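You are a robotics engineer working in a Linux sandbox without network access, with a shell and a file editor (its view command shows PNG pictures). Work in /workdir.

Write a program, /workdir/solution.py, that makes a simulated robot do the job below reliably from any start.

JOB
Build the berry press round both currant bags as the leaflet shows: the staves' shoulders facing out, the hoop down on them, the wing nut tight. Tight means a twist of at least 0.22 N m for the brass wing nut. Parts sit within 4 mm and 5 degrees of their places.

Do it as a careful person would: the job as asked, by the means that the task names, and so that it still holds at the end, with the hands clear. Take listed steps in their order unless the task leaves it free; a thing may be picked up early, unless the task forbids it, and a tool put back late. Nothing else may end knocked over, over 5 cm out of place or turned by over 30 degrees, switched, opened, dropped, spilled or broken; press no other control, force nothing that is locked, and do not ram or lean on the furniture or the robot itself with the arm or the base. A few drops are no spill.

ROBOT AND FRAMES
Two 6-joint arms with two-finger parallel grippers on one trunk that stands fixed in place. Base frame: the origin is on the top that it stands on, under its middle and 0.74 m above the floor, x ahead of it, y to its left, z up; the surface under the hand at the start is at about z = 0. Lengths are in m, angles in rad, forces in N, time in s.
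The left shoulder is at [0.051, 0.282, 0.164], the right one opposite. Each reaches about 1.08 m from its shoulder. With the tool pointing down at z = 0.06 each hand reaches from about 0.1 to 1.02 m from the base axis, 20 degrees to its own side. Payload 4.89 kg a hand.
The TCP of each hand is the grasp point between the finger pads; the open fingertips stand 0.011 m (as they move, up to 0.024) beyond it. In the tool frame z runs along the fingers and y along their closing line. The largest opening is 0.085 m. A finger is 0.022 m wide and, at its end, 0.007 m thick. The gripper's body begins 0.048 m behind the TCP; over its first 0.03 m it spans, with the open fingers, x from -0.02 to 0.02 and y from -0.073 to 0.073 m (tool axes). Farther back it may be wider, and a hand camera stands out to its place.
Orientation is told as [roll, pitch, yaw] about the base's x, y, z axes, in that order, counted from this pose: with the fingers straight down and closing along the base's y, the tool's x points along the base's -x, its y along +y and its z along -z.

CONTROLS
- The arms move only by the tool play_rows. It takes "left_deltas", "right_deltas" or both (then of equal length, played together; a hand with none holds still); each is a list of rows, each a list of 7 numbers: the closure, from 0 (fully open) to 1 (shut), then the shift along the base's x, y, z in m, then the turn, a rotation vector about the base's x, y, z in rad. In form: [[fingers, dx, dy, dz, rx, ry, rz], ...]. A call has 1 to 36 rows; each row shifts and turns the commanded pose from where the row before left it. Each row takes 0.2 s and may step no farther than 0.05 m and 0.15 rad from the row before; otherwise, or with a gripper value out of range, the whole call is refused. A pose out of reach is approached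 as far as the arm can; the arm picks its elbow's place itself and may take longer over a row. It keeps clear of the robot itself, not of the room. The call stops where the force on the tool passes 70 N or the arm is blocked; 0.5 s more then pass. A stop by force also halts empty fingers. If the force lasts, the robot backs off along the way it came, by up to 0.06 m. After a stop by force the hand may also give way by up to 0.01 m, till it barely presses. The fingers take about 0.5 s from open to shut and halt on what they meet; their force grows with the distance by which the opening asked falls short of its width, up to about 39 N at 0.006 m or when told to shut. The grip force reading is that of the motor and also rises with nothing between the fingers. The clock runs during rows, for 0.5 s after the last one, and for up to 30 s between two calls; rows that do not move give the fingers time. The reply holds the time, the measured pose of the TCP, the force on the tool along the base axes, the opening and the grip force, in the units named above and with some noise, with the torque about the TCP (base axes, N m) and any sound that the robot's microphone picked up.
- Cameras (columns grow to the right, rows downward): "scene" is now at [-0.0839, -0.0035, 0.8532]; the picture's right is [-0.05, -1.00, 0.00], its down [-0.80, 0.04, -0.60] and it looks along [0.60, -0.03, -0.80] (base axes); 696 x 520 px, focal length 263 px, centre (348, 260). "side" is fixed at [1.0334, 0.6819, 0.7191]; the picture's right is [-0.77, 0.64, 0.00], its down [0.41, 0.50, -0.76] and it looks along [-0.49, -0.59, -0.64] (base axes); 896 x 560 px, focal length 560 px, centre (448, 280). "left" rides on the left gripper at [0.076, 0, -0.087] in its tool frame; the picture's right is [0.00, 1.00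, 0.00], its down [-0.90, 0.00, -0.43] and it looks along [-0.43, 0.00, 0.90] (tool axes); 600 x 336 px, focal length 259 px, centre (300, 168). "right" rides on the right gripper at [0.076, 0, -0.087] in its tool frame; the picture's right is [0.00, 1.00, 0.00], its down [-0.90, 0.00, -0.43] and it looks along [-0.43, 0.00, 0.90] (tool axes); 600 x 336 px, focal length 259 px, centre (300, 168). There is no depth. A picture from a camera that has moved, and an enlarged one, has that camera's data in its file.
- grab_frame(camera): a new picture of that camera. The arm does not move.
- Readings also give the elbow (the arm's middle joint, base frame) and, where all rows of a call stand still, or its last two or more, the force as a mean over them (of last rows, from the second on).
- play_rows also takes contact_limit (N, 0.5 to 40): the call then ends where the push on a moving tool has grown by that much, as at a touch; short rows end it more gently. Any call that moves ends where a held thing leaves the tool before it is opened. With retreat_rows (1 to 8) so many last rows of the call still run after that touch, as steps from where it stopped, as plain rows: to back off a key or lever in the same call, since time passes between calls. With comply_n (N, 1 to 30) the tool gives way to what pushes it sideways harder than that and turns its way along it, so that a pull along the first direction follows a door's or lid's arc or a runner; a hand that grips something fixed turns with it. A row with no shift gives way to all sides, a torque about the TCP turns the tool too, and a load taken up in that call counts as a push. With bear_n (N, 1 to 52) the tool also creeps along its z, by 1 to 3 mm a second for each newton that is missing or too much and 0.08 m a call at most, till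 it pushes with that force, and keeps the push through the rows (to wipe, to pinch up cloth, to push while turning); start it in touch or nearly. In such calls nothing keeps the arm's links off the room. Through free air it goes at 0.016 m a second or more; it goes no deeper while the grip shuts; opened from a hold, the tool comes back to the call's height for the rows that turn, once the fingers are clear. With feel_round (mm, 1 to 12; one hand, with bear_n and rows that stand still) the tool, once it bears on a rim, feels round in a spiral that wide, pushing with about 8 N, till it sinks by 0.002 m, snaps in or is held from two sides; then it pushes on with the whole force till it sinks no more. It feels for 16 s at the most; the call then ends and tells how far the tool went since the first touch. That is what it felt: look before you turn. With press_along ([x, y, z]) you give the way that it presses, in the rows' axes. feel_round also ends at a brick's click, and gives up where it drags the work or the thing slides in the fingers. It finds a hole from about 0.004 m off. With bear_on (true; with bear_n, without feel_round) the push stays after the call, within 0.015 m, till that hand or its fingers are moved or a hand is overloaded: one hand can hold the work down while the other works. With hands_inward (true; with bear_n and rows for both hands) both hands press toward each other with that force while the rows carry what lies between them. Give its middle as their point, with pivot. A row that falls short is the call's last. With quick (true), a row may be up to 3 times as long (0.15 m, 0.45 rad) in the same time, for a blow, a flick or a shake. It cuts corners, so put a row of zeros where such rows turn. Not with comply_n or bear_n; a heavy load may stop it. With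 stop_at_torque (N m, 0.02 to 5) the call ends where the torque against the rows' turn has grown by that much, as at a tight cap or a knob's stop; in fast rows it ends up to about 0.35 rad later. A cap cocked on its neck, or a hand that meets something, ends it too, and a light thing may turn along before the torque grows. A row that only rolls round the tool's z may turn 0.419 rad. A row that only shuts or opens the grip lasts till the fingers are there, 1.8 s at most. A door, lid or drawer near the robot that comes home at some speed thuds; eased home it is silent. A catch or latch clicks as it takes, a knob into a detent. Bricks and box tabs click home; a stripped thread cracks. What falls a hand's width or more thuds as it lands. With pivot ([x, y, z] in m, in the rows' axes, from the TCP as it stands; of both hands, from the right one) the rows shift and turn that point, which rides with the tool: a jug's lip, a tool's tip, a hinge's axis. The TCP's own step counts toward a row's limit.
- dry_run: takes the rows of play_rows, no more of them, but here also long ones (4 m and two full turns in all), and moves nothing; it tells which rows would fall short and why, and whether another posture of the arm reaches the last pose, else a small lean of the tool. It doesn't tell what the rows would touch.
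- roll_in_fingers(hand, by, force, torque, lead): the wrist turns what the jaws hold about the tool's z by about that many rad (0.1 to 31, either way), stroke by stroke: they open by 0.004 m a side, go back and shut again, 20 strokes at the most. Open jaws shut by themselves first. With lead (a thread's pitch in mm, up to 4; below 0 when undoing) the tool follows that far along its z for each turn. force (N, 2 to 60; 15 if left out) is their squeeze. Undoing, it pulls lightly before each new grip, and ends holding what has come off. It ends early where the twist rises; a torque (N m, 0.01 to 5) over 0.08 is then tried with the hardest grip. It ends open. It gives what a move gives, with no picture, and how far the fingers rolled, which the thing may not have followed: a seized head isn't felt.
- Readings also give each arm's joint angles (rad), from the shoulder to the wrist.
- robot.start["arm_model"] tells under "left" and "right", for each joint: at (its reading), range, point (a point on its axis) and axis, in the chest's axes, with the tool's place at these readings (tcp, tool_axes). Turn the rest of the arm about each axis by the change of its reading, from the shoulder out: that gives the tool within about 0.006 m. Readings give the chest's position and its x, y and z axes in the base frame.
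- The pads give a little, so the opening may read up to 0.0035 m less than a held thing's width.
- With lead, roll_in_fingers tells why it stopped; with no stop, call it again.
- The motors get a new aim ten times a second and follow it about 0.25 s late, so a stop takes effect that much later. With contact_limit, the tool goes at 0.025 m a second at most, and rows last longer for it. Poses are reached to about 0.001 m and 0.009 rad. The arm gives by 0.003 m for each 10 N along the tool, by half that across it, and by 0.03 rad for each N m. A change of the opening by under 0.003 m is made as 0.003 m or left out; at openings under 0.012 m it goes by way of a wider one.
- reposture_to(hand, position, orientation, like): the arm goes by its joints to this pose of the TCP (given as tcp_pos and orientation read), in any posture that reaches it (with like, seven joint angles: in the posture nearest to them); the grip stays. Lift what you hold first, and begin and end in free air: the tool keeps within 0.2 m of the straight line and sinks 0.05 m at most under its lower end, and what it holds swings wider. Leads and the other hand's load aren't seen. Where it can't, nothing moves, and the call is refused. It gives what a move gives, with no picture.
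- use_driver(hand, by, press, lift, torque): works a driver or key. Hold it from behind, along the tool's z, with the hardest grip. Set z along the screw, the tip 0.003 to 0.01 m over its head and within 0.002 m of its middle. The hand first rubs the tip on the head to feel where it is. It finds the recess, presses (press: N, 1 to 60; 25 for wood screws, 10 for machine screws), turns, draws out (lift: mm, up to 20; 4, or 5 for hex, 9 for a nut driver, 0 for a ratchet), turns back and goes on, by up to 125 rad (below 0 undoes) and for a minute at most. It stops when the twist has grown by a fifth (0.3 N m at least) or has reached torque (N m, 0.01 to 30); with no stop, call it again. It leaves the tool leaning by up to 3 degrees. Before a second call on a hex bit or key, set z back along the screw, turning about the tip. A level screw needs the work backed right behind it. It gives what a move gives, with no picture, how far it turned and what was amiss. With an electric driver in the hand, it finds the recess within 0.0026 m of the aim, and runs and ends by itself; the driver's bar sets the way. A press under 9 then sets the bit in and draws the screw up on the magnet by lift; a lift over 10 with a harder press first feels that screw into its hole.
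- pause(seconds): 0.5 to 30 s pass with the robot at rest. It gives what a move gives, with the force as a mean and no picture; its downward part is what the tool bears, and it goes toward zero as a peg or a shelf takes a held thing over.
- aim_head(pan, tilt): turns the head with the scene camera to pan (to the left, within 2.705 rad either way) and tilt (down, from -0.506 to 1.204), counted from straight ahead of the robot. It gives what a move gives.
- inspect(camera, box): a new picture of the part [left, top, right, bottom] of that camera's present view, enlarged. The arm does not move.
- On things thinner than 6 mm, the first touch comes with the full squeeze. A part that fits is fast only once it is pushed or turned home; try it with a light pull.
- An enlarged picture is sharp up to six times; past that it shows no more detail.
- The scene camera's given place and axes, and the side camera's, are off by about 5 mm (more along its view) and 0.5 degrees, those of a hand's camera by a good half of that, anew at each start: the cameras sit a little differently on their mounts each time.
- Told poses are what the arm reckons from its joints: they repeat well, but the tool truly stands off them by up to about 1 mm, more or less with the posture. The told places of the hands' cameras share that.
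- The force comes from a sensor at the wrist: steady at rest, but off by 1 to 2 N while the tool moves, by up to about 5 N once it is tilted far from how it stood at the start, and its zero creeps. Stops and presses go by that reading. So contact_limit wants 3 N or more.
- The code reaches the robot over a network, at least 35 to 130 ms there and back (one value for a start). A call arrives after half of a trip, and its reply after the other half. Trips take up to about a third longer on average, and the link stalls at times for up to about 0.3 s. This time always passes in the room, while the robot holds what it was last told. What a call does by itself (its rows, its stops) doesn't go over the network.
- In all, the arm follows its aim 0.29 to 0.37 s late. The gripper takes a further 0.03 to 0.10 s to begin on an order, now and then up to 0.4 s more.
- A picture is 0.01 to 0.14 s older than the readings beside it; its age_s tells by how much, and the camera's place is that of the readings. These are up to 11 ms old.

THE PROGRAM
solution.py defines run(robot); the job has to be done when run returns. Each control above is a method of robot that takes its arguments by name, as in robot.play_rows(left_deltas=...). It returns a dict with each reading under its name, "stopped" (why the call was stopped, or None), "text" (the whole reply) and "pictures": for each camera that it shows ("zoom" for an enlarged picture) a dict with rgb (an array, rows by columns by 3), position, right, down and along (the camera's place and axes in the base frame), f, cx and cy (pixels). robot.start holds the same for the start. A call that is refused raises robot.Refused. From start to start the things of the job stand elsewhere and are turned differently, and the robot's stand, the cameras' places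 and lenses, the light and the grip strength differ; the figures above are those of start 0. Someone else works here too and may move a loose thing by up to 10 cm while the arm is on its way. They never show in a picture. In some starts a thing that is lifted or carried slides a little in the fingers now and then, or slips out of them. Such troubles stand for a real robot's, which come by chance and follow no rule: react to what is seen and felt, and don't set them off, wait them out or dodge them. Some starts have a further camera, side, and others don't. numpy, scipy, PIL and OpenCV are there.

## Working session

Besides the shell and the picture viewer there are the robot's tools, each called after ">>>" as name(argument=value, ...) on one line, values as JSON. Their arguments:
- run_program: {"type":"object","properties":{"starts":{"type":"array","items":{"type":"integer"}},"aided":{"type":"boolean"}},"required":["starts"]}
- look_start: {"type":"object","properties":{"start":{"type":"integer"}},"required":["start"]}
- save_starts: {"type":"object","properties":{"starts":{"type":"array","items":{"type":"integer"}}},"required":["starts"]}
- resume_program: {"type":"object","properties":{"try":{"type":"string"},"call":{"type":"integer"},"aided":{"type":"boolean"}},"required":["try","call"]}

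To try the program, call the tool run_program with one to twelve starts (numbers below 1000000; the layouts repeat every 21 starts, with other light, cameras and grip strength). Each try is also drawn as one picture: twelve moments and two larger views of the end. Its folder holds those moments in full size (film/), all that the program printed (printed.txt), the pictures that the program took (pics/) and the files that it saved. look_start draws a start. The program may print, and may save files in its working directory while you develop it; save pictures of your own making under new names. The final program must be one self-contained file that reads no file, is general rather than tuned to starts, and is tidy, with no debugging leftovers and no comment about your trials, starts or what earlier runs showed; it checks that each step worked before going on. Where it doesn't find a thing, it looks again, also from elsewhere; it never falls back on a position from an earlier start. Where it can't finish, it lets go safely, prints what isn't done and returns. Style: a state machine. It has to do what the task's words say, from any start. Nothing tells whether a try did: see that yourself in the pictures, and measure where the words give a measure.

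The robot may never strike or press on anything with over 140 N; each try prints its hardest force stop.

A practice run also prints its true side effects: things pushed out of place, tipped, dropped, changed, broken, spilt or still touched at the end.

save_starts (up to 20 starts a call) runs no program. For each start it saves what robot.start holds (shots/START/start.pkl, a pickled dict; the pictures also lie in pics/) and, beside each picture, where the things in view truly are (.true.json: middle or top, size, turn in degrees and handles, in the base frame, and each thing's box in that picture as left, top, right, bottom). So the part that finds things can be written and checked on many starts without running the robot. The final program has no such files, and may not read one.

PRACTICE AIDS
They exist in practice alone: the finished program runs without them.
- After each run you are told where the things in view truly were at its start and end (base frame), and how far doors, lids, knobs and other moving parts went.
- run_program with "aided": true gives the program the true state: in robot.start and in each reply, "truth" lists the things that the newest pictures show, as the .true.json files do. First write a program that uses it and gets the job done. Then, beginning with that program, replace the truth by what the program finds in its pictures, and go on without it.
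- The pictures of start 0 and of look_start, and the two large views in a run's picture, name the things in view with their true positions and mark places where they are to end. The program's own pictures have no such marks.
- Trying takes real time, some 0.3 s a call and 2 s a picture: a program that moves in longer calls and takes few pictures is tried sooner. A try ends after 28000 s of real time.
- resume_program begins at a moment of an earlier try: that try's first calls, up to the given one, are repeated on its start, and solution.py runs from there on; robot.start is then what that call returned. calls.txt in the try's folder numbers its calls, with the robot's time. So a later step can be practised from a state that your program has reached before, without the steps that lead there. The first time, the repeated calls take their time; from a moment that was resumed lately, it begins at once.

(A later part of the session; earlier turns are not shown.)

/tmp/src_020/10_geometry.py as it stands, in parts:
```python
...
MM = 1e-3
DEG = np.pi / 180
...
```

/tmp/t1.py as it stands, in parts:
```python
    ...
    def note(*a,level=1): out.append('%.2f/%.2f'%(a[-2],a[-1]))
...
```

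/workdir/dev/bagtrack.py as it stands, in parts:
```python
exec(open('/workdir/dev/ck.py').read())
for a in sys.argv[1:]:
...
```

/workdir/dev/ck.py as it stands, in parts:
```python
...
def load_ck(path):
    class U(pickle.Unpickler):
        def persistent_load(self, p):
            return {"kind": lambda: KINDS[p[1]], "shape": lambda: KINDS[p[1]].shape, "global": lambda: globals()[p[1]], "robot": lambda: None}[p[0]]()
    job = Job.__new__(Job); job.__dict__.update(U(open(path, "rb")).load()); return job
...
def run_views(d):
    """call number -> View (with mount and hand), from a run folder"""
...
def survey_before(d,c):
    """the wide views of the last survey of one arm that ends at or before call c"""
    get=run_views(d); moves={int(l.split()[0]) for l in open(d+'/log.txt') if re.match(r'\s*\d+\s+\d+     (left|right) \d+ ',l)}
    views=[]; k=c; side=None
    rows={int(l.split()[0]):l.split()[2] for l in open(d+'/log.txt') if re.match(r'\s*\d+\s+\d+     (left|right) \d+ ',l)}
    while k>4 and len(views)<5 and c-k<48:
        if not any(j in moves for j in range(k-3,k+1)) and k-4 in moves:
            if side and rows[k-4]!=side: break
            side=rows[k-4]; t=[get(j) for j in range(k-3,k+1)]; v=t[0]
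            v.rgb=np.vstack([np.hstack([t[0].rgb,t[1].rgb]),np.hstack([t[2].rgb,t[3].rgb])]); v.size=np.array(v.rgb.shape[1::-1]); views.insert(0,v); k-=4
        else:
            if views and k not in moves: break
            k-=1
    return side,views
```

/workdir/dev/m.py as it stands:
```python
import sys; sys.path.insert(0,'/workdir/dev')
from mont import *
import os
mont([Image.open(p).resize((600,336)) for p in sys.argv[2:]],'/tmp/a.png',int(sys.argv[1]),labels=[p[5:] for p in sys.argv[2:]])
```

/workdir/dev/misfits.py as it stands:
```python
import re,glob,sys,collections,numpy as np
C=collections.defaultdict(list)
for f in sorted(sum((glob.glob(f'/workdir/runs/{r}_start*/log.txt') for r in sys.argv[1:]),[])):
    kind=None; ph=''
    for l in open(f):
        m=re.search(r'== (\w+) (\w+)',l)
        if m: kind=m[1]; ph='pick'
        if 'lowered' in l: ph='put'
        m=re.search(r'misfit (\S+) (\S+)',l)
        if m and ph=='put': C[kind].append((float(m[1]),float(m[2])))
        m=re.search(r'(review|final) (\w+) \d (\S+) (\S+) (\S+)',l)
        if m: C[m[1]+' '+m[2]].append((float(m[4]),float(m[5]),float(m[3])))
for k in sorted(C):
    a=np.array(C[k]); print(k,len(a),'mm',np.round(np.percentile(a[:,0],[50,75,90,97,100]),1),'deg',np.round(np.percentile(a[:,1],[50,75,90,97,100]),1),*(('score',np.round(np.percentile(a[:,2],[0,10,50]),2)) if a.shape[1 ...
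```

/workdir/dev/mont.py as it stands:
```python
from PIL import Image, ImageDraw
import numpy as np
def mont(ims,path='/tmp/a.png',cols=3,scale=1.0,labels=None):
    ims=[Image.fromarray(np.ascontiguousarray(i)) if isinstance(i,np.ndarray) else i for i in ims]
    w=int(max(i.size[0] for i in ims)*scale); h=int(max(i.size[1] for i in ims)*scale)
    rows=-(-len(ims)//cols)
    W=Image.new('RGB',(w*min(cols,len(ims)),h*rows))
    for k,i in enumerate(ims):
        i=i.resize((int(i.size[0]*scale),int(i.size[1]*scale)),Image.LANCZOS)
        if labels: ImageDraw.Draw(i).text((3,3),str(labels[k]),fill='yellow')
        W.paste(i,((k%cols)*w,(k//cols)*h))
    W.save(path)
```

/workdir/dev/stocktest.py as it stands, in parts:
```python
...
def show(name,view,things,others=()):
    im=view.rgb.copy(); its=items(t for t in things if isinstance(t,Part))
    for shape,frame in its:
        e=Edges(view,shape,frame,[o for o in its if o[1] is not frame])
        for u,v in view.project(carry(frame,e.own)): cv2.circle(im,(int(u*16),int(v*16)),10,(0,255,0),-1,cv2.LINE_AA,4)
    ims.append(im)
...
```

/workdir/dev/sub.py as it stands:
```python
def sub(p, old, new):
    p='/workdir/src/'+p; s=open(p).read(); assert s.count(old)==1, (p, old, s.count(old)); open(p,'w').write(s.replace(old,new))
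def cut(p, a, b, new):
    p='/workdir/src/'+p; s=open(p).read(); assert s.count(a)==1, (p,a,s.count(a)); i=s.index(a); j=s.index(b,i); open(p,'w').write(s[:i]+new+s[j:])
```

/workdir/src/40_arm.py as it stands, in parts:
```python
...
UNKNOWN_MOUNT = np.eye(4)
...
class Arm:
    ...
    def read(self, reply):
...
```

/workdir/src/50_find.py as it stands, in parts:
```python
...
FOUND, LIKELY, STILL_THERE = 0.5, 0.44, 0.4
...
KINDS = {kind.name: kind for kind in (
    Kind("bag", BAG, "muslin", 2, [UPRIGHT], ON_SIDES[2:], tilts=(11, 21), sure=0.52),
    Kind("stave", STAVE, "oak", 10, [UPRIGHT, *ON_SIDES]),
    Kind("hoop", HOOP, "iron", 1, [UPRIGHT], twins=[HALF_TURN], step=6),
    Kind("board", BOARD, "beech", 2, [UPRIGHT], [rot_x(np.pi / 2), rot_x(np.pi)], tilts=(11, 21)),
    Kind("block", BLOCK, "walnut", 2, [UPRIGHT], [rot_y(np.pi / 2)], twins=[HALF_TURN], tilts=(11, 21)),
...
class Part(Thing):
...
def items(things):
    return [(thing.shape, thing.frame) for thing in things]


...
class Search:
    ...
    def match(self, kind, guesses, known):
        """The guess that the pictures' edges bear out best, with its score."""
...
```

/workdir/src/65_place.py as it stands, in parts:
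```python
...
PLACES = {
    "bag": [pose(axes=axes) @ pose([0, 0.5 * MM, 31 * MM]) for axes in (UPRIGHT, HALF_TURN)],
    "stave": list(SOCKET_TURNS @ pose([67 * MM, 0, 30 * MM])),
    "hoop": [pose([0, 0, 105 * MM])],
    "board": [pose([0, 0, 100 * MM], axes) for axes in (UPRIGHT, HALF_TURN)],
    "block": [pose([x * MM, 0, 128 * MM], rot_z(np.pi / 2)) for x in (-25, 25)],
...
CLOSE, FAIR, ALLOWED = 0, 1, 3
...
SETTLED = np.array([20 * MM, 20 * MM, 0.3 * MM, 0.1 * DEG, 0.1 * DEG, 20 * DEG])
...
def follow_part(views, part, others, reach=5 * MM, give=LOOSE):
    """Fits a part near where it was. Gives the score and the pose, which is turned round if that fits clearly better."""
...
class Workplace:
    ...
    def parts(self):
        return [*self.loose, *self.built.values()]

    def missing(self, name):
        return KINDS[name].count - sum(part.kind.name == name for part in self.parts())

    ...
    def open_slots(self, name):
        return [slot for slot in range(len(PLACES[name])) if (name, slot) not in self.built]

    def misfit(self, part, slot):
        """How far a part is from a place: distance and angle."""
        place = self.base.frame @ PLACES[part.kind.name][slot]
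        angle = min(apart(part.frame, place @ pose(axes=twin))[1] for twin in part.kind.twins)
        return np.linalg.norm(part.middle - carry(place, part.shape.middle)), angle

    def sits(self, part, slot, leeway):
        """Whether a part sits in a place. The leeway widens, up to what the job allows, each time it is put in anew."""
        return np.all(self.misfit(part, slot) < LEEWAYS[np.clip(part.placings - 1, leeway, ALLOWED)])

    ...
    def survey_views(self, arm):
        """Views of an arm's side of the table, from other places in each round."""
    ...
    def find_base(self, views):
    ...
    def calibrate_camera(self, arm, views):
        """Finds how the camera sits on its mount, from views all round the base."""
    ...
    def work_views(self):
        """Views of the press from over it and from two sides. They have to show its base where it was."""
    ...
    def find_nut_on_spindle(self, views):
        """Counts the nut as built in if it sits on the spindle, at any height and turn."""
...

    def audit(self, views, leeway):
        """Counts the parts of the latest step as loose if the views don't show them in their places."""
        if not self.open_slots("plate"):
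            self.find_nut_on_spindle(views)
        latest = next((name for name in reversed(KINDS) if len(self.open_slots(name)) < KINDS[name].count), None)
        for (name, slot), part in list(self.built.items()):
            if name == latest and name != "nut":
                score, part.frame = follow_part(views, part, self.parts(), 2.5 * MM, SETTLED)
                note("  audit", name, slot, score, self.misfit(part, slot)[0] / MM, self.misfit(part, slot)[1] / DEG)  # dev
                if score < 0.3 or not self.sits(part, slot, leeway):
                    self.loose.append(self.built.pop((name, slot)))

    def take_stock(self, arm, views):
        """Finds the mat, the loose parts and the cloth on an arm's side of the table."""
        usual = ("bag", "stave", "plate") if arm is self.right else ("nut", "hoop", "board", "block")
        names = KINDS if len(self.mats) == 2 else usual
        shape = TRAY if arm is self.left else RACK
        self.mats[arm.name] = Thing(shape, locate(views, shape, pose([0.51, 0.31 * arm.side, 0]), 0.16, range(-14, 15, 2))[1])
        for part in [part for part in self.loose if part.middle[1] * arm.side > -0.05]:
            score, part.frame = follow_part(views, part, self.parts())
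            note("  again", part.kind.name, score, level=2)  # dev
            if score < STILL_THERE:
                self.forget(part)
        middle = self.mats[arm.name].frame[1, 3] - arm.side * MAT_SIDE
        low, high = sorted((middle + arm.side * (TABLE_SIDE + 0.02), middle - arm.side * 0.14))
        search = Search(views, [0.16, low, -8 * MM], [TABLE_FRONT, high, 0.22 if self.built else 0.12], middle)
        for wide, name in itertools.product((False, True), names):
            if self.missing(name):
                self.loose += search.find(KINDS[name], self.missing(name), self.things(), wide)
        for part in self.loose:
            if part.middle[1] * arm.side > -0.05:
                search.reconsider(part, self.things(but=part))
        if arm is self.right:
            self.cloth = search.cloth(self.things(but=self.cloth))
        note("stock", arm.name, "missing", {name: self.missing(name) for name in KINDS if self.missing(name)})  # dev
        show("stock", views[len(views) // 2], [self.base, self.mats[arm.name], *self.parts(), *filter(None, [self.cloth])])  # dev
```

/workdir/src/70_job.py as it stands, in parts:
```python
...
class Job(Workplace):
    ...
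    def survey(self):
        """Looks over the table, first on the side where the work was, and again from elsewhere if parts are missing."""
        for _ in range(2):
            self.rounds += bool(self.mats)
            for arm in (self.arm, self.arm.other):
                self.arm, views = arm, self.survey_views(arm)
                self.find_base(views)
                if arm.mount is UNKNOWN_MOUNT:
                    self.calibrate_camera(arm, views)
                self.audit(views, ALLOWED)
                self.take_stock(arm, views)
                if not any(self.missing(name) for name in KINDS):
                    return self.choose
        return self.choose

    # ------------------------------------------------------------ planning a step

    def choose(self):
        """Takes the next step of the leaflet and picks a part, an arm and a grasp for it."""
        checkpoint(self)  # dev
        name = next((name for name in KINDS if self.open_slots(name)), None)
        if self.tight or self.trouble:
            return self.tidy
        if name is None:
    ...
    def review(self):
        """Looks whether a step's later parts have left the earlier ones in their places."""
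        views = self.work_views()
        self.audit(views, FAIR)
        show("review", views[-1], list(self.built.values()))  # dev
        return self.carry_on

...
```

View /workdir/runs/034_start55/film.png

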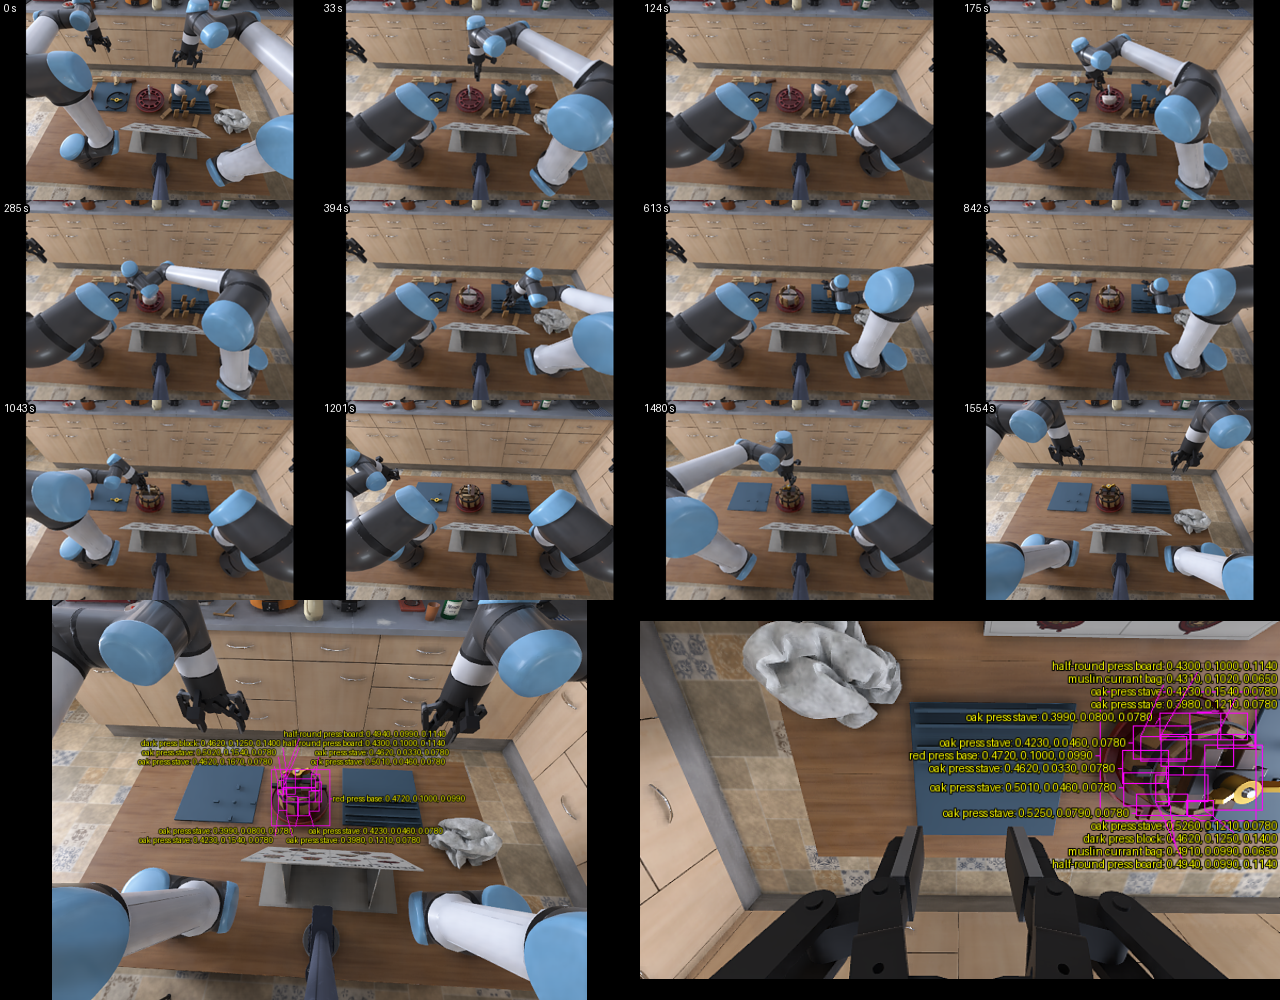

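```bash
cd /workdir; python3 dev/misfits.py 034 | grep -v final; python3 - <<'EOF'
import glob,re,numpy as np,collections
r=collections.defaultdict(list)
for f in glob.glob('/workdir/runs/034*/log.txt'):
    for l in open(f):
        m=re.search(r'audit (\w+) (\d+) (\S+) (\S+) (\S+)',l)
        if m: r[m[1]].append([float(m[k]) for k in (3,4,5)])
for k,v in r.items():
    v=np.array(v); print(k,len(v),'score',np.percentile(v[:,0],[0,5,50]).round(2),'mm',np.percentile(v[:,1],[50,90,100]).round(1),'deg',np.percentile(v[:,2],[50,90,100]).round(1))
EOF
grep -c "==" runs/034*/log.txt; grep -n "did not come up" -B 9 runs/034_start49/log.txt runs/034_start52/log.txt | cut -d/ -f3- | cut -c9-210
```

```text
bag 16 mm [1.5 1.6 2.1 2.3 2.4] deg [0.5 0.7 1.8 3.  3.3]
block 14 mm [0.8 1.2 1.6 1.9 2. ] deg [0.4 0.6 0.7 0.8 0.9]
board 14 mm [1.  1.1 1.4 1.5 1.5] deg [0.3 0.4 0.6 0.8 0.9]
hoop 7 mm [0.6 0.8 0.9 0.9 0.9] deg [0.2 0.3 0.4 0.5 0.5]
plate 7 mm [0.9 1.1 1.2 1.2 1.2] deg [0.2 0.3 0.4 0.4 0.4]
stave 70 mm [0.8 1.1 1.3 1.5 1.6] deg [0.4 0.6 0.7 1.1 1.2]
bag 14 score [0.6  0.61 0.68] mm [1.5 2.3 2.7] deg [0.8 1.4 2.7]
stave 154 score [0.52 0.63 0.71] mm [0.9 1.4 5.2] deg [  0.4   1.1 166.4]
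board 16 score [0.69 0.7  0.74] mm [0.9 1.2 1.2] deg [0.3 0.5 0.8]
block 15 score [0.57 0.58 0.65] mm [1.  2.1 2.8] deg [0.3 0.7 1. ]
runs/034_start49/log.txt:27
runs/034_start50/log.txt:19
runs/034_start51/log.txt:23
runs/034_start52/log.txt:23
runs/034_start53/log.txt:19
runs/034_start54/log.txt:38
runs/034_start55/log.txt:27
271- 264   413   seen 0.838 newest 0.838 [-0.438 0.267 -0.037] 0.374 tilt 0.155 z 8.75
272- 265   414     right 6 {} at [464.2 -198.4 152.1] roll -1.97 F [1.5 0 1.6] T [0.05 0.25 -0.05] w 28 None
273- 266   415     right 4 {'contact_limit': 8} at [464.3 -198.4 141.1] roll -1.98 F [1.3 0 1.9] T [0.05 0.22 -0.06] w 28 None
274- 267   415   seen 0.874 newest 0.871 [-0.13 -0.248 -0.693] 0.117 tilt 0.0388 z 8.09
275- 268   416     right 4 {} at [464.3 -197.3 142.4] roll -1.97 F [1.5 0 1.1] T [0.01 0.24 -0.08] w 28 None
276- 269   417     right 8 {'contact_limit': 6} at [463.8 -198.2 110.9] roll -1.97 F [0.9 0 1.9] T [0.06 0.15 -0.04] w 28 None
277- 270   418     right 3 {} at [463.8 -198.1 111.1] roll -1.98 F [1.6 0.5 1.5] T [-0.02 0.26 -0.07] w 12 None
278- 270   418   gripped 0 37.2 [1.6 0.5 1.5]
279- 271   419     right 5 {'contact_limit': 20} at [463.5 -198.2 130.7] roll -1.97 F [1.6 -0.4 1.8] T [0.09 0.25 -0.1] w 0 stopped in row 5 (right hand): the held thing left the tool; the commanded pos
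280: 271   419 !! Setback the stave did not come up

188- 196   314   seen 0.879 newest 0.879 [0.287 0.357 -0.017] 0.217 tilt 0.242 z 0.202
189- 197   315     right 6 {} at [351.4 -281.3 142.9] roll 1.86 F [-0.1 -1.4 1.6] T [0.07 -0.08 0.02] w 28.1 None
190- 198   316     right 4 {'contact_limit': 8} at [352.3 -281.6 133.9] roll 1.88 F [0.6 -1.1 1] T [0.04 0.01 0.04] w 28.1 None
191- 199   316   seen 0.907 newest 0.882 [0.04 0.029 -0.063] 0.0492 tilt 0.252 z 0.135
192- 200   317     right 4 {} at [352.6 -280.6 132.8] roll 1.86 F [1.2 -1.6 1.1] T [0.1 0.11 0.08] w 28.1 None
193- 201   318     right 8 {'contact_limit': 6} at [352.5 -281.2 104.5] roll 1.87 F [0.4 -0.9 1] T [0.04 -0.01 0.06] w 28.1 None
194- 202   319     right 3 {} at [352.5 -281.2 104.6] roll 1.87 F [0.3 -1.4 1.2] T [0.11 -0.02 0.05] w 12.1 None
195- 202   319   gripped 0.1 23.2 [0.3 -1.4 1.2]
196- 203   320     right 6 {'contact_limit': 20} at [352.0 -281.2 124.2] roll 1.87 F [0.2 -1.1 1.1] T [0.03 -0.04 0.03] w 0 stopped in row 6 (right hand): the held thing left the tool; the commanded pos
197: 203   320 !! Setback the stave did not come up
```

```bash
cd /workdir; grep -n "==\|!!\|reconsider\|stock\|seen" runs/034_start54/log.txt | awk -F: '$1>150' | cut -d: -f2- | cut -c1-150 | awk '/!!/{f=1} f' | head -90
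```

```text
 300   481 !! Setback the right arm did not arrive: stopped in row 9 (right hand): the held thing left the tool; the commanded pose is now the measure
 329   512 stock right missing {}
 329   513 == stave 3 right [0.6 -0.423 0.056] merit 0.792 16 10 give 0 t 599.2
 332   521   seen 0.815 newest 0.815 [-0.213 -0.056 0.043] 1.08 tilt 0.27 z 8.46
 335   523   seen 0.851 newest 0.84 [0.23 -0.373 0.651] 0.126 tilt 0.161 z 9.14
 352   547   seen 0.762 newest 0.71 [-0.4 0.3 0.9] 0.413 tilt 0.124 z 30.8
 352   547 == stave 6 right [0.444 -0.125 0.043] merit 0.307 16 10 give 0 t 652.9
 355   550   seen 0.873 newest 0.873 [-0.264 -0.128 -0.003] 0.193 tilt 49.8 z 0.957
 358   553   seen 0.878 newest 0.822 [-0.021 -0.023 0.119] 0.0467 tilt 49.8 z 1.08
 375   579   seen 0.815 newest 0.797 [0 0.3 0.8] 1.07 tilt 0.114 z 30.8
 375   585 == stave None right [0.658 -0.104 0.009] merit 0.912 16 10 give 0 t 694.4
 378   590   seen 0.885 newest 0.885 [-0.15 0.197 0.162] 0.584 tilt 89.8 z -0.411
 381   593   seen 0.574 newest 0.0656 [-0.142 -0.014 0.463] 0.305 tilt 89.7 z 0.0868
 381   593 !! Setback the stave is not where it was
 409   622 stock right missing {}
 409   625 == stave None right [0.611 -0.026 0.011] merit 0.619 16 10 give 0 t 729.2
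 412   632   seen 0.918 newest 0.918 [0.442 0.513 -0.021] 0.315 tilt 90.1 z 1.31
 415   636   seen 0.934 newest 0.89 [0.08 0.035 -0.402] 0.303 tilt 90 z 0.996
 430   655   seen 0.837 newest 0.779 [-0.2 -0.3 1.5] 0.2 tilt 90 z 9.25
 430   660 == stave None right [0.555 -0.3 0.018] merit 0.839 16 10 give 0 t 779.3
 433   666   seen 0.682 newest 0.682 [-0.281 0.144 0.127] 0.0864 tilt 90 z 9.38
 436   669   seen 0.752 newest 0.787 [0.114 -0.051 0.437] 0.314 tilt 90 z 9.72
 451   690   seen 0.863 newest 0.85 [-0.1 -0.2 1.3] 1.25 tilt 0.116 z 9.1
 451   691 == stave 5 right [0.526 -0.299 0.057] merit 0.881 16 10 give 0 t 819.3
 454   695   seen 0.806 newest 0.806 [-1.1 -0.4 0] 0.148 tilt 0.0704 z 9.16
 457   698   seen 0.848 newest 0.843 [0.075 -0.078 -0.025] 0.0725 tilt 0.0889 z 9.13
 475   727   seen 0.808 newest 0.757 [0 -0.3 0.9] 0.562 tilt 0.0518 z 30.8
 475   731 == stave None right [0.313 -0.267 0.01] merit 0.912 16 10 give 0 t 865.5
 478   738   seen 0.92 newest 0.92 [0.159 -0.161 0.014] 0.136 tilt 89.7 z 0.804
 481   741   seen 0.936 newest 0.899 [0.108 -0.043 0.035] 0.224 tilt 89.9 z 1.01
 496   763   seen 0.844 newest 0.787 [-0.1 -0.1 1.7] 0.56 tilt 90 z 9.39
 496   769 == stave None right [0.555 -0.299 0.019] merit 0.839 16 10 give 0 t 910.5
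 499   773   seen 0.66 newest 0.66 [-0.48 0.075 0.12] 0.0663 tilt 90 z 9.54
 502   776   seen 0.733 newest 0.78 [0.191 -0.11 0.296] 0.355 tilt 90 z 9.73
 507   782 !! Setback the right arm did not arrive: stopped in row 5 (right hand): the held thing left the tool; the commanded pose is now the measure
 526   802 stock right missing {}
 526   803 == stave 0 right [0.46 0.069 0.079] merit 0.671 16 10 give 0 t 947.5
 529   810   seen 0.434 newest 0.434 [2.4 -4.3 -0] 1.69 tilt 0.246 z 30.9
 529   810 == stave 0 right [0.462 0.064 0.079] merit 0.671 16 10 give 0 t 962.0
 532   813   seen 0.456 newest 0.456 [-0.247 0.081 0.012] 0.729 tilt 0.507 z 30.8
 535   816   seen 0.414 newest 0.341 [1.3 -0.3 1.4] 1.69 tilt 0.673 z 32.1
 535   816 !! Setback the stave does not lie as it seemed
 563   843 stock right missing {}
 563   844 == stave 1 right [0.421 0.059 0.079] merit 0.728 16 10 give 0 t 994.0
 566   849   seen 0.746 newest 0.746 [1.9 -4.2 -0] 0.591 tilt 0.28 z 30.6
 566   850 == stave 1 right [0.423 0.055 0.079] merit 0.556 16 10 give 0 t 1006.7
 569   853   seen 0.726 newest 0.726 [0.091 0.064 -0.003] 0.11 tilt 0.318 z 30.6
 572   855   seen 0.789 newest 0.813 [-0.256 -0.051 0.419] 0.0526 tilt 0.305 z 31
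 573   857 == stave 0 right [0.462 0.065 0.079] merit 0.513 16 10 give 0 t 1017.3
 576   860   seen 0.431 newest 0.431 [1 -0.2 0] 2.14 tilt 0.123 z 30.9
 579   863   seen 0.401 newest 0.285 [-0.9 0.3 0.5] 1.01 tilt 0.486 z 31.3
 579   863 !! Setback the stave is not where it was
 607   892 stock right missing {}
 607   892 == stave 0 right [0.463 0.069 0.069] merit 0.507 16 10 give 0 t 1047.0
 610   900   seen 0.619 newest 0.619 [-4.5 1 0] 0.967 tilt 2.05 z 20.3
 610   900 == stave 0 right [0.458 0.07 0.069] merit 0.359 16 10 give 0 t 1064.5
 613   903   seen 0.608 newest 0.608 [-2.2 -0.1 0] 3.53 tilt 1.64 z 20.5
 616   906   seen 0.509 newest 0.409 [3.6 -2.3 1.8] 2.35 tilt 1.73 z 22.3
 616   906 !! Setback the stave does not lie as it seemed
 644   933 stock right missing {}
 644   934 == stave 0 right [0.456 0.07 0.069] merit 0.252 16 10 give 0 t 1096.8
 647   940   seen 0.64 newest 0.64 [8.2 -5.2 0.1] 2.16 tilt 0.889 z 20.7
 647   940 == stave 0 right [0.464 0.065 0.069] merit 0.507 16 10 give 0 t 1109.2
 650   943   seen 0.617 newest 0.617 [6.4 -0.2 0.1] 1.97 tilt 1.51 z 20.6
 650   944 == stave 0 right [0.47 0.065 0.069] merit 0.404 10 10 give 0 t 1113.8
 653   946   seen 0.622 newest 0.622 [0.76 0.185 0.058] 0.405 tilt 1.89 z 20.6
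 656   948   seen 0.549 newest 0.298 [-0.5 0.2 0.9] 0.28 tilt 2.16 z 21.5
 656   948 !! Setback the stave is not where it was
 674   966 stock right missing {}
 674   966 == stave 0 right [0.473 0.069 0.067] merit 0.263 10 10 give 0 t 1137.7
 677   972   seen 0.273 newest 0.273 [3.5 -4.3 0] 1.26 tilt 0.887 z 18.8
 677   972 !! Setback the stave is not where it was
 705  1000 stock right missing {}
 705  1001 == stave 0 right [0.463 0.069 0.079] merit 0.675 16 10 give 0 t 1170.5
 708  1011   seen 0.743 newest 0.743 [-0.8 -0.7 -0] 0.621 tilt 1.45 z 30.9
 711  1014   seen 0.793 newest 0.699 [0.272 -0.71 0.272] 0.85 tilt 0.629 z 31.3
 712  1021 == stave None right [0.566 -0.306 0.018] merit 0.839 16 10 give 0 t 1196.0
 715  1027   seen 0.644 newest 0.644 [0.283 0.221 0.087] 0.134 tilt 89.6 z 8.47
 718  1030   seen 0.741 newest 0.807 [0.4 -0 0.9] 0.122 tilt 89.6 z 9.31
 733  1050   seen 0.903 newest 0.877 [-0.4 -0.3 1.2] 0.287 tilt 0.236 z 8.98
 733  1051 == stave 4 right [0.525 -0.301 0.057] merit 0.792 16 10 give 0 t 1241.6
 736  1055   seen 0.872 newest 0.872 [0.14 -0.696 0.054] 0.537 tilt 0.249 z 9.02
 739  1057   seen 0.889 newest 0.859 [0.156 -0.229 -0.416] 0.21 tilt 0.263 z 8.6
 756  1086   seen 0.773 newest 0.713 [-0.1 -0.5 1.4] 0.31 tilt 0.0923 z 31.3
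 763  1097 == hoop 0 left [0.459 0.244 0.025] merit 0.955 16 10 give 0 t 165.7
 767  1103   seen 0.858 newest 0.858 [0.323 -0.049 0.289] 0.276 tilt 0.197 z 16.7
 770  1105   seen 0.869 newest 0.858 [-0.099 0.022 0.051] 0.0584 tilt 0.146 z 16.8
 787  1131   seen 0.835 newest 0.789 [-0.055 -0.068 -0.264] 0.0923 tilt 0.0915 z 104.6
 787  1134 == board 1 left [0.647 0.226 0.023] merit 0.437 16 3 give 0 t 1346.7
 790  1140   seen 0.875 newest 0.875 [-0.278 -0.313 0.067] 0.109 tilt 9.78 z 0.958
```

```bash
cd /workdir; awk '$1>=507 && $1<=580' runs/034_start54/log.txt | grep -v "again\|checkpoint\|     right \|     left " | cut -c1-140 | head -48; ls runs/034_start54/o05[2-7]*
```

```text
 507   782 !! Setback the right arm did not arrive: stopped in row 5 (right hand): the held thing left the tool; the commanded pose is now t
 510   786 leaflet 0.763 [0.277 0.001] 0.982
 526   796 no route right [0.633 -0.25 0.386]
 526   796 no route right [0.531 0.012 0.4]
 526   797   base 0.722 [-0.749 -0.607 0.008] 0.191
 526   797   audit stave 0 0.516 2.99 166.4
 526   797   audit stave 9 0.649 0.936 0.505
 526   797   audit stave 2 0.779 1.49 0.358
 526   797   audit stave 1 0.725 5.22 0.194
 526   797   audit stave 8 0.727 1.17 0.608
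 526   797   audit stave 7 0.703 0.925 0.259
 526   797   audit stave 3 0.687 1.58 0.73
 526   798   audit stave 6 0.698 0.701 1.55
 526   798   audit stave 5 0.692 0.696 0.638
 526   802       search stave False 0.556 0.365 0.69
 526   802 stock right missing {}
 526   803 == stave 0 right [0.46 0.069 0.079] merit 0.671 16 10 give 0 t 947.5
 529   810   seen 0.434 newest 0.434 [2.4 -4.3 -0] 1.69 tilt 0.246 z 30.9
 529   810 == stave 0 right [0.462 0.064 0.079] merit 0.671 16 10 give 0 t 962.0
 532   813   seen 0.456 newest 0.456 [-0.247 0.081 0.012] 0.729 tilt 0.507 z 30.8
 535   816   seen 0.414 newest 0.341 [1.3 -0.3 1.4] 1.69 tilt 0.673 z 32.1
 535   816 !! Setback the stave does not lie as it seemed
 537   818 leaflet 0.759 [0.277 0.003] 1.01
 563   836   base 0.738 [0.289 0.025 0.36] -0.0189
 563   837   audit stave 9 0.696 1.02 0.332
 563   837   audit stave 2 0.754 1.36 0.388
 563   837   audit stave 8 0.688 1.26 0.509
 563   837   audit stave 7 0.707 1.06 0.245
 563   837   audit stave 3 0.725 1.39 0.54
 563   837   audit stave 6 0.758 0.996 1.53
 563   837   audit stave 5 0.761 0.986 0.745
 563   843 stock right missing {}
 563   844 == stave 1 right [0.421 0.059 0.079] merit 0.728 16 10 give 0 t 994.0
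 566   849   seen 0.746 newest 0.746 [1.9 -4.2 -0] 0.591 tilt 0.28 z 30.6
 566   850 == stave 1 right [0.423 0.055 0.079] merit 0.556 16 10 give 0 t 1006.7
 569   853   seen 0.726 newest 0.726 [0.091 0.064 -0.003] 0.11 tilt 0.318 z 30.6
 572   855   seen 0.789 newest 0.813 [-0.256 -0.051 0.419] 0.0526 tilt 0.305 z 31
 572   855   misfit 1.3 0.767
 573   857 == stave 0 right [0.462 0.065 0.079] merit 0.513 16 10 give 0 t 1017.3
 576   860   seen 0.431 newest 0.431 [1 -0.2 0] 2.14 tilt 0.123 z 30.9
 579   863   seen 0.401 newest 0.285 [-0.9 0.3 0.5] 1.01 tilt 0.486 z 31.3
 579   863 !! Setback the stave is not where it was
runs/034_start54/o0526_stock.jpg
runs/034_start54/o0535_doubt.jpg
runs/034_start54/o0563_stock.jpg
runs/034_start54/o0572_approach.jpg
runs/034_start54/o0579_lost.jpg
```

```bash
cd /workdir; python3 dev/m.py 2 runs/034_start54/o0526_stock.jpg runs/034_start54/o0535_doubt.jpg runs/034_start54/o0579_lost.jpg runs/034_start54/o0616_doubt.jpg; cat src/45_room.py | sed -n 60,126p
```

```text
    def depth(self, points, margin):
        """How far each set of points would have to rise to keep the margin."""
        return (self.heights(points, margin) - points[..., 2]).max(-1)

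    def clearance(self, points):
        """The widest of the standard margins that each set of points keeps, or 0."""
        kept, open_sets = np.zeros(len(points)), np.arange(len(points))
        for margin in MARGINS:
            open_sets = open_sets[self.depth(points[open_sets], margin) <= 0]
            kept[open_sets] = margin
        return kept

    def distance(self, points):
        if self._tree is None:
            self._tree = cKDTree(np.vstack([carry(thing.frame, thing.shape.skin) for thing in self.things]))
        return np.minimum(self._tree.query(points, distance_upper_bound=0.12)[0] + 3 * self.give, points[..., 2])


def spread(frames, points):
    """The points as each of the frames carries them."""
    return points @ frames[:, :3, :3].transpose(0, 2, 1) + frames[:, None, :3, 3]


def hand_points(width):
    return np.vstack([fingers(round(min(width, WIDEST) / MM)).skin, PALM.skin])


def arm_room(arm, frames, ground, other_tool, leeway=0.0):
    """For each tool pose, the room left between the links and the things, the hand and the other arm; -1 out of reach."""
    reaches, balls = posture(arm.side, frames, leeway)
    things = ground.distance(balls[:, LINKS]) - BALLS[LINKS]
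    own = np.linalg.norm(spread(frames, PALM.corners)[:, :, None] - balls[:, None, UPPER_ARM], axis=3) - BALLS[UPPER_ARM]
    other = np.linalg.norm(balls[:, :, None] - posture(-arm.side, other_tool[None])[1][0], axis=3) - BALLS[:, None] - BALLS
    room = np.min([things.min(1), own.min((1, 2)) - 0.02, other.min((1, 2)) - 0.02], axis=0)
    return np.where(reaches, room, -1)


def route(arm, ground, start, end, points):
    """Row by row from start to end: straight if that is clear, else up, across and down. None if no way is."""
    def at_least(frame, level):
        return shifted(frame, UP * max(level - frame[2, 3], 0))

    def lowest_level(stops):
        frames = np.array([frame for a, b in zip(stops, stops[1:]) for frame in glide(arm.side, a, b, 0.08, 0.4)])
        depth = ground.depth(spread(frames, points[::3]), TRAVEL_MARGIN)
        if np.linalg.norm((end - start)[:2, 3]) > 0.08:
            depth = np.maximum(depth, TRAVEL_FLOOR - spread(frames, points[::3])[..., 2].min(1))
        return (frames[:, 2, 3] + depth)[depth > 0].max(initial=0)

    def clear(frames):
        room = arm_room(arm, np.array([start, *frames]), ground, arm.other.pose, LEEWAY)
        tight = np.minimum(np.maximum.accumulate(room), 0) - 4 * MM
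        return room[-1] > -2 * MM and (room > tight).all() and (room[6:] > -1).all()

    middle = (start[:3, 3] + end[:3, 3]) / 2
    detours = [[]] + [[rolled(arm.side, np.array([x, y, middle[2]]), -UP, roll_of(arm.side, end))]
                      for y in (middle[1], start[1, 3], end[1, 3]) for x in (0.45, 0.55)]
    for extra, detour in itertools.product((0, 0.08, 0.16), detours):
        level = lowest_level([start, *detour, end])
        if extra:
            level = max(level, min(start[2, 3], end[2, 3])) + extra
        stops = [start, *(at_least(frame, level) for frame in (start, *detour, end)), end]
        legs = [glide(arm.side, a, b) for a, b in zip(stops, stops[1:]) if sum(apart(a, b)) > 1e-5]
        frames = [frame for leg in legs for frame in leg] + [end, end]
        if clear(frames):
            return frames
    return None
```

View /tmp/a.png

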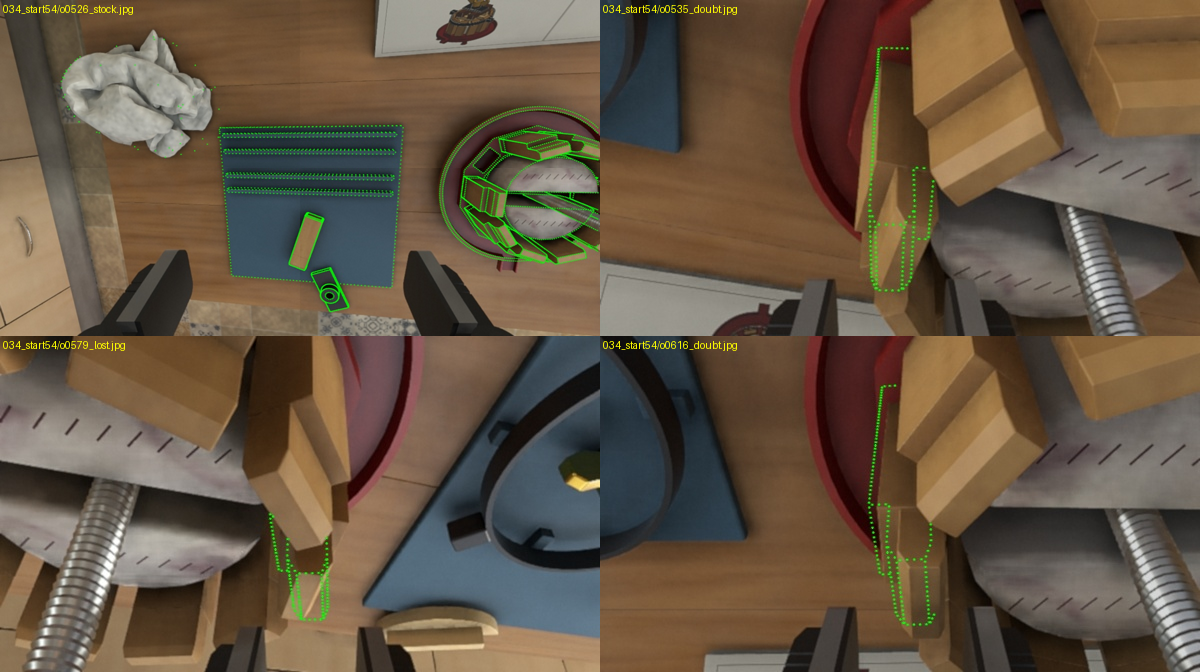

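```bash
cd /workdir; cat > /tmp/t2.py <<'EOF'
exec(open('/workdir/dev/ck.py').read())
import collections
R=collections.defaultdict(list)
for d in sorted(glob.glob('/workdir/runs/034*')):
    get=run_views(d); moves={int(l.split()[0]) for l in open(d+'/log.txt') if re.match(r'\s*\d+\s+\d+     (left|right) \d+ ',l)}
    for f in sorted(glob.glob(d+'/o*_review.jpg')):
        c=int(os.path.basename(f)[1:5]); pics=[k for k in range(c-6,c+1) if k not in moves][-3:]
        views=[get(k) for k in pics]; j=load_ck(d+'/ck%04d.pkl'%c)
        cur=next(n for n in KINDS if j.open_slots(n)); names=list(KINDS); last=names[names.index(cur)-1]
        for name in (last,cur):
            for slot,place in enumerate(PLACES[name]):
                p=Part(KINDS[name],j.base.frame@place)
                others=[q for k,q in j.built.items() if k!=(name,slot)]
                s,p.frame=follow_part(views,p,others,2.5*MM,SETTLED)
                R[name,(name,slot) in j.built].append((s,j.misfit(p,slot)[0]/MM,j.misfit(p,slot)[1]/DEG))
for k,v in sorted(R.items()):
    v=np.array(v); print(k,len(v),'score',np.percentile(v[:,0],[0,5,50,100]).round(2),'mm',np.percentile(v[:,1],[50,100]).round(1),'deg',np.percentile(v[:,2],[50,100]).round(1))
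EOF
python3 /tmp/t2.py
```

```text
('bag', True) 14 score [0.6  0.6  0.67 0.72] mm [1.3 2.6] deg [0.7 2.7]
('block', False) 14 score [0.19 0.21 0.24 0.29] mm [0.8 1.9] deg [0.5 0.9]
('block', True) 14 score [0.54 0.58 0.65 0.79] mm [0.8 2.8] deg [0.1 0.7]
('board', True) 14 score [0.7  0.71 0.75 0.8 ] mm [0.7 1.2] deg [0.2 0.8]
('hoop', False) 7 score [0.28 0.28 0.3  0.33] mm [1.3 4.8] deg [0.3 0.7]
('plate', False) 7 score [0.25 0.25 0.26 0.3 ] mm [2.6 2.9] deg [0.4 1.3]
('stave', False) 70 score [0.18 0.2  0.28 0.38] mm [3.3 5.4] deg [  0.9 180. ]
('stave', True) 70 score [0.58 0.62 0.71 0.84] mm [0.4 1.1] deg [0.4 1.6]
```

```bash
cd /workdir; cat > /tmp/e4.py <<'EOF'
exec(open('/workdir/dev/sub.py').read())
cut('65_place.py','''    def audit(self, views, leeway):''','''    def take_stock(self, arm, views):''','''    def audit_place(self, views, name, slot):
        """Counts a place as filled just if the views show a part in it."""
        known = self.built.pop((name, slot), None)
        part = known or Part(KINDS[name], self.base.frame @ PLACES[name][slot])
        doubles = [other for other in self.loose if other.kind is part.kind and np.linalg.norm(other.middle - part.middle) < 15 * MM]
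        score, part.frame = follow_part(views, part, [other for other in self.parts() if other not in doubles], 2.5 * MM, SETTLED)
        note("  audit", name, slot, score, self.misfit(part, slot)[0] / MM, self.misfit(part, slot)[1] / DEG, bool(known))  # dev
        if score > (STILL_THERE if known else FOUND) and self.sits(part, slot, FAIR):
            self.loose = [other for other in self.loose if other not in doubles]
            self.built[name, slot] = part
        elif known:
            self.loose.append(known)

    def audit(self):
        """Looks closely at the places of the step that was begun last and of the one that is due."""
        views = self.work_views()
        if not self.open_slots("plate"):
            self.find_nut_on_spindle(views)
        begun = [name for name in KINDS if len(self.open_slots(name)) < KINDS[name].count]
        due = [name for name in KINDS if self.open_slots(name)]
        for name in KINDS:
            if name in begun[-1:] + due[:1] and name != "nut":
                for slot in range(KINDS[name].count):
                    self.audit_place(views, name, slot)
        show("review", views[-1], list(self.built.values()))  # dev

''')
sub('65_place.py','''        return KINDS[name].count - sum(part.kind.name == name for part in self.parts())''',
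 '''        return max(KINDS[name].count - sum(part.kind.name == name for part in self.parts()), 0)''')
sub('70_job.py','''        views = self.work_views()
        self.audit(views, FAIR)
        show("review", views[-1], list(self.built.values()))  # dev
''','''        self.audit()
''')
cut('70_job.py','''        for _ in range(2):
            self.rounds += bool(self.mats)''','''    # ------------------------------------------------------------ planning a step''','''        for round_, side in itertools.product(range(2), (self.arm, self.arm.other)):
            XXX

''')
EOF
sed -i '/^cut(.70_job.py.,...        for _ in range(2):/,$d' /tmp/e4.py; cat >> /tmp/e4.py <<'EOF'
cut('70_job.py','''        for _ in range(2):
            self.rounds += bool(self.mats)''','''    # ------------------------------------------------------------ planning a step''','''        arms = [self.arm, self.arm.other] * 2
        for look, arm in enumerate(arms):
            self.rounds += bool(self.mats) and arm is arms[0]
            self.arm, views = arm, self.survey_views(arm)
            self.find_base(views)
            if arm.mount is UNKNOWN_MOUNT:
                self.calibrate_camera(arm, views)
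            if self.transfers and not look:
                self.audit()
            self.take_stock(arm, views)
            if not any(self.missing(name) for name in KINDS):
                break
        return self.choose

''')
EOF
python3 /tmp/e4.py; ./build.sh; grep -n "def survey(self)" -A 18 src/70_job.py; awk '$1>=770 && $1<=805' runs/034_start49/log.txt | grep -v "     right \|     left " | cut -c1-120 | head -5; grep -n "!!" runs/034_start49/log.txt | cut -c1-100;  grep "== " runs/034_start49/log.txt | cut -c1-60 | tr '\n' ';'
```

```text
2435 solution.py
73:    def survey(self):
74-        """Looks over the table, first on the side where the work was, and again from elsewhere if parts are missing."""
75-        arms = [self.arm, self.arm.other] * 2
76-        for look, arm in enumerate(arms):
77-            self.rounds += bool(self.mats) and arm is arms[0]
78-            self.arm, views = arm, self.survey_views(arm)
79-            self.find_base(views)
80-            if arm.mount is UNKNOWN_MOUNT:
81-                self.calibrate_camera(arm, views)
82-            if self.transfers and not look:
83-                self.audit()
84-            self.take_stock(arm, views)
85-            if not any(self.missing(name) for name in KINDS):
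86-                break
87-        return self.choose
88-
89-    # ------------------------------------------------------------ planning a step
90-
91-    def choose(self):
 770  1131   base 0.697 [-0.015 -0.143 0.028] -0.0862
 773  1138   lowered [0.9 0.1 -0.7] [0.3 0.5 0.8] [-0.07 0.01 0] True
 779  1144   base 0.656 [-0.119 -0.01 -0.124] -0.164
 780  1145   seen 0.746 newest 0.699 [0.9 -0.1 0.6] 0.356 tilt 0.269 z 128.4
 780  1145   misfit 1.8 0.48
280: 271   419 !! Setback the stave did not come up
400: 381   558 !! Setback the right arm did not arrive: stopped in row 13 (right hand): the held thi
563: 523   757 !! Setback the left arm did not arrive: stopped in row 6 (left hand): the held thing 
661: 599   864 !! Setback the left arm did not arrive: stopped in row 5 (left hand): the held thing 
731: 673   991 !! Setback the right arm did not arrive: stopped in row 13 (right hand): the held thi
  91   176 == bag 1 right [0.54 -0.197 0.043] merit 0.765 10; 115   213 == bag 0 right [0.671 -0.31 0.041] merit 0.449 16; 138   245 == bag 0 right [0.427 0.091 0.065] merit 0.169 3 ; 168   287 == stave 0 right [0.513 -0.082 0.057] merit 0.955; 191   317 == stave 9 right [0.467 -0.093 0.057] merit 0.955; 215   350 == stave 1 right [0.403 -0.093 0.057] merit 0.955; 238   382 == stave 8 right [0.467 -0.149 0.057] merit 0.955; 261   410 == stave 2 right [0.467 -0.205 0.057] merit 0.955; 300   449 == stave 2 right [0.402 -0.205 0.057] merit 0.878; 324   484 == stave 7 right [0.607 -0.178 0.057] merit 0.955; 347   516 == stave 3 right [0.354 -0.204 0.049] merit 0.955; 370   545 == stave 6 right [0.547 -0.279 0.057] merit 0.955; 410   595 == stave 6 right [0.52 -0.099 0.057] merit 0.955 ; 435   629 == stave 4 right [0.467 -0.205 0.057] merit 0.955; 459   669 == stave None right [0.457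 -0.408 0.016] merit 0.; 480   696 == stave 5 right [0.556 -0.211 0.023] merit 0.423; 511   742 == hoop 0 left [0.447 0.353 0.025] merit 0.991 16; 542   779 == hoop 0 left [0.431 0.374 0.017] merit 0.507 16; 565   817 == board 1 left [0.649 0.342 0.02] merit 0.392 16; 588   853 == board 0 left [0.578 0.572 0.019] merit 0.351 1; 628   896 == board None left [0.523 0.638 0.013] merit 1.14; 662   979 == board 0 right [0.556 -0.209 0.022] merit 0.392; 702  1021 == board 0 right [0.545 -0.159 0.022] merit 0.392; 732  1066 == block 0 left [0.45 0.473 0.021] merit 0.834 16; 757  1110 == block 1 left [0.419 0.538 0.022] merit 0.748 1; 787  1155 == plate 0 right [0.643 -0.057 0.017] merit 1.01 ; 812  1200 == nut 0 left [0.447 0.353 0.026] merit 0.774 16 ;
```

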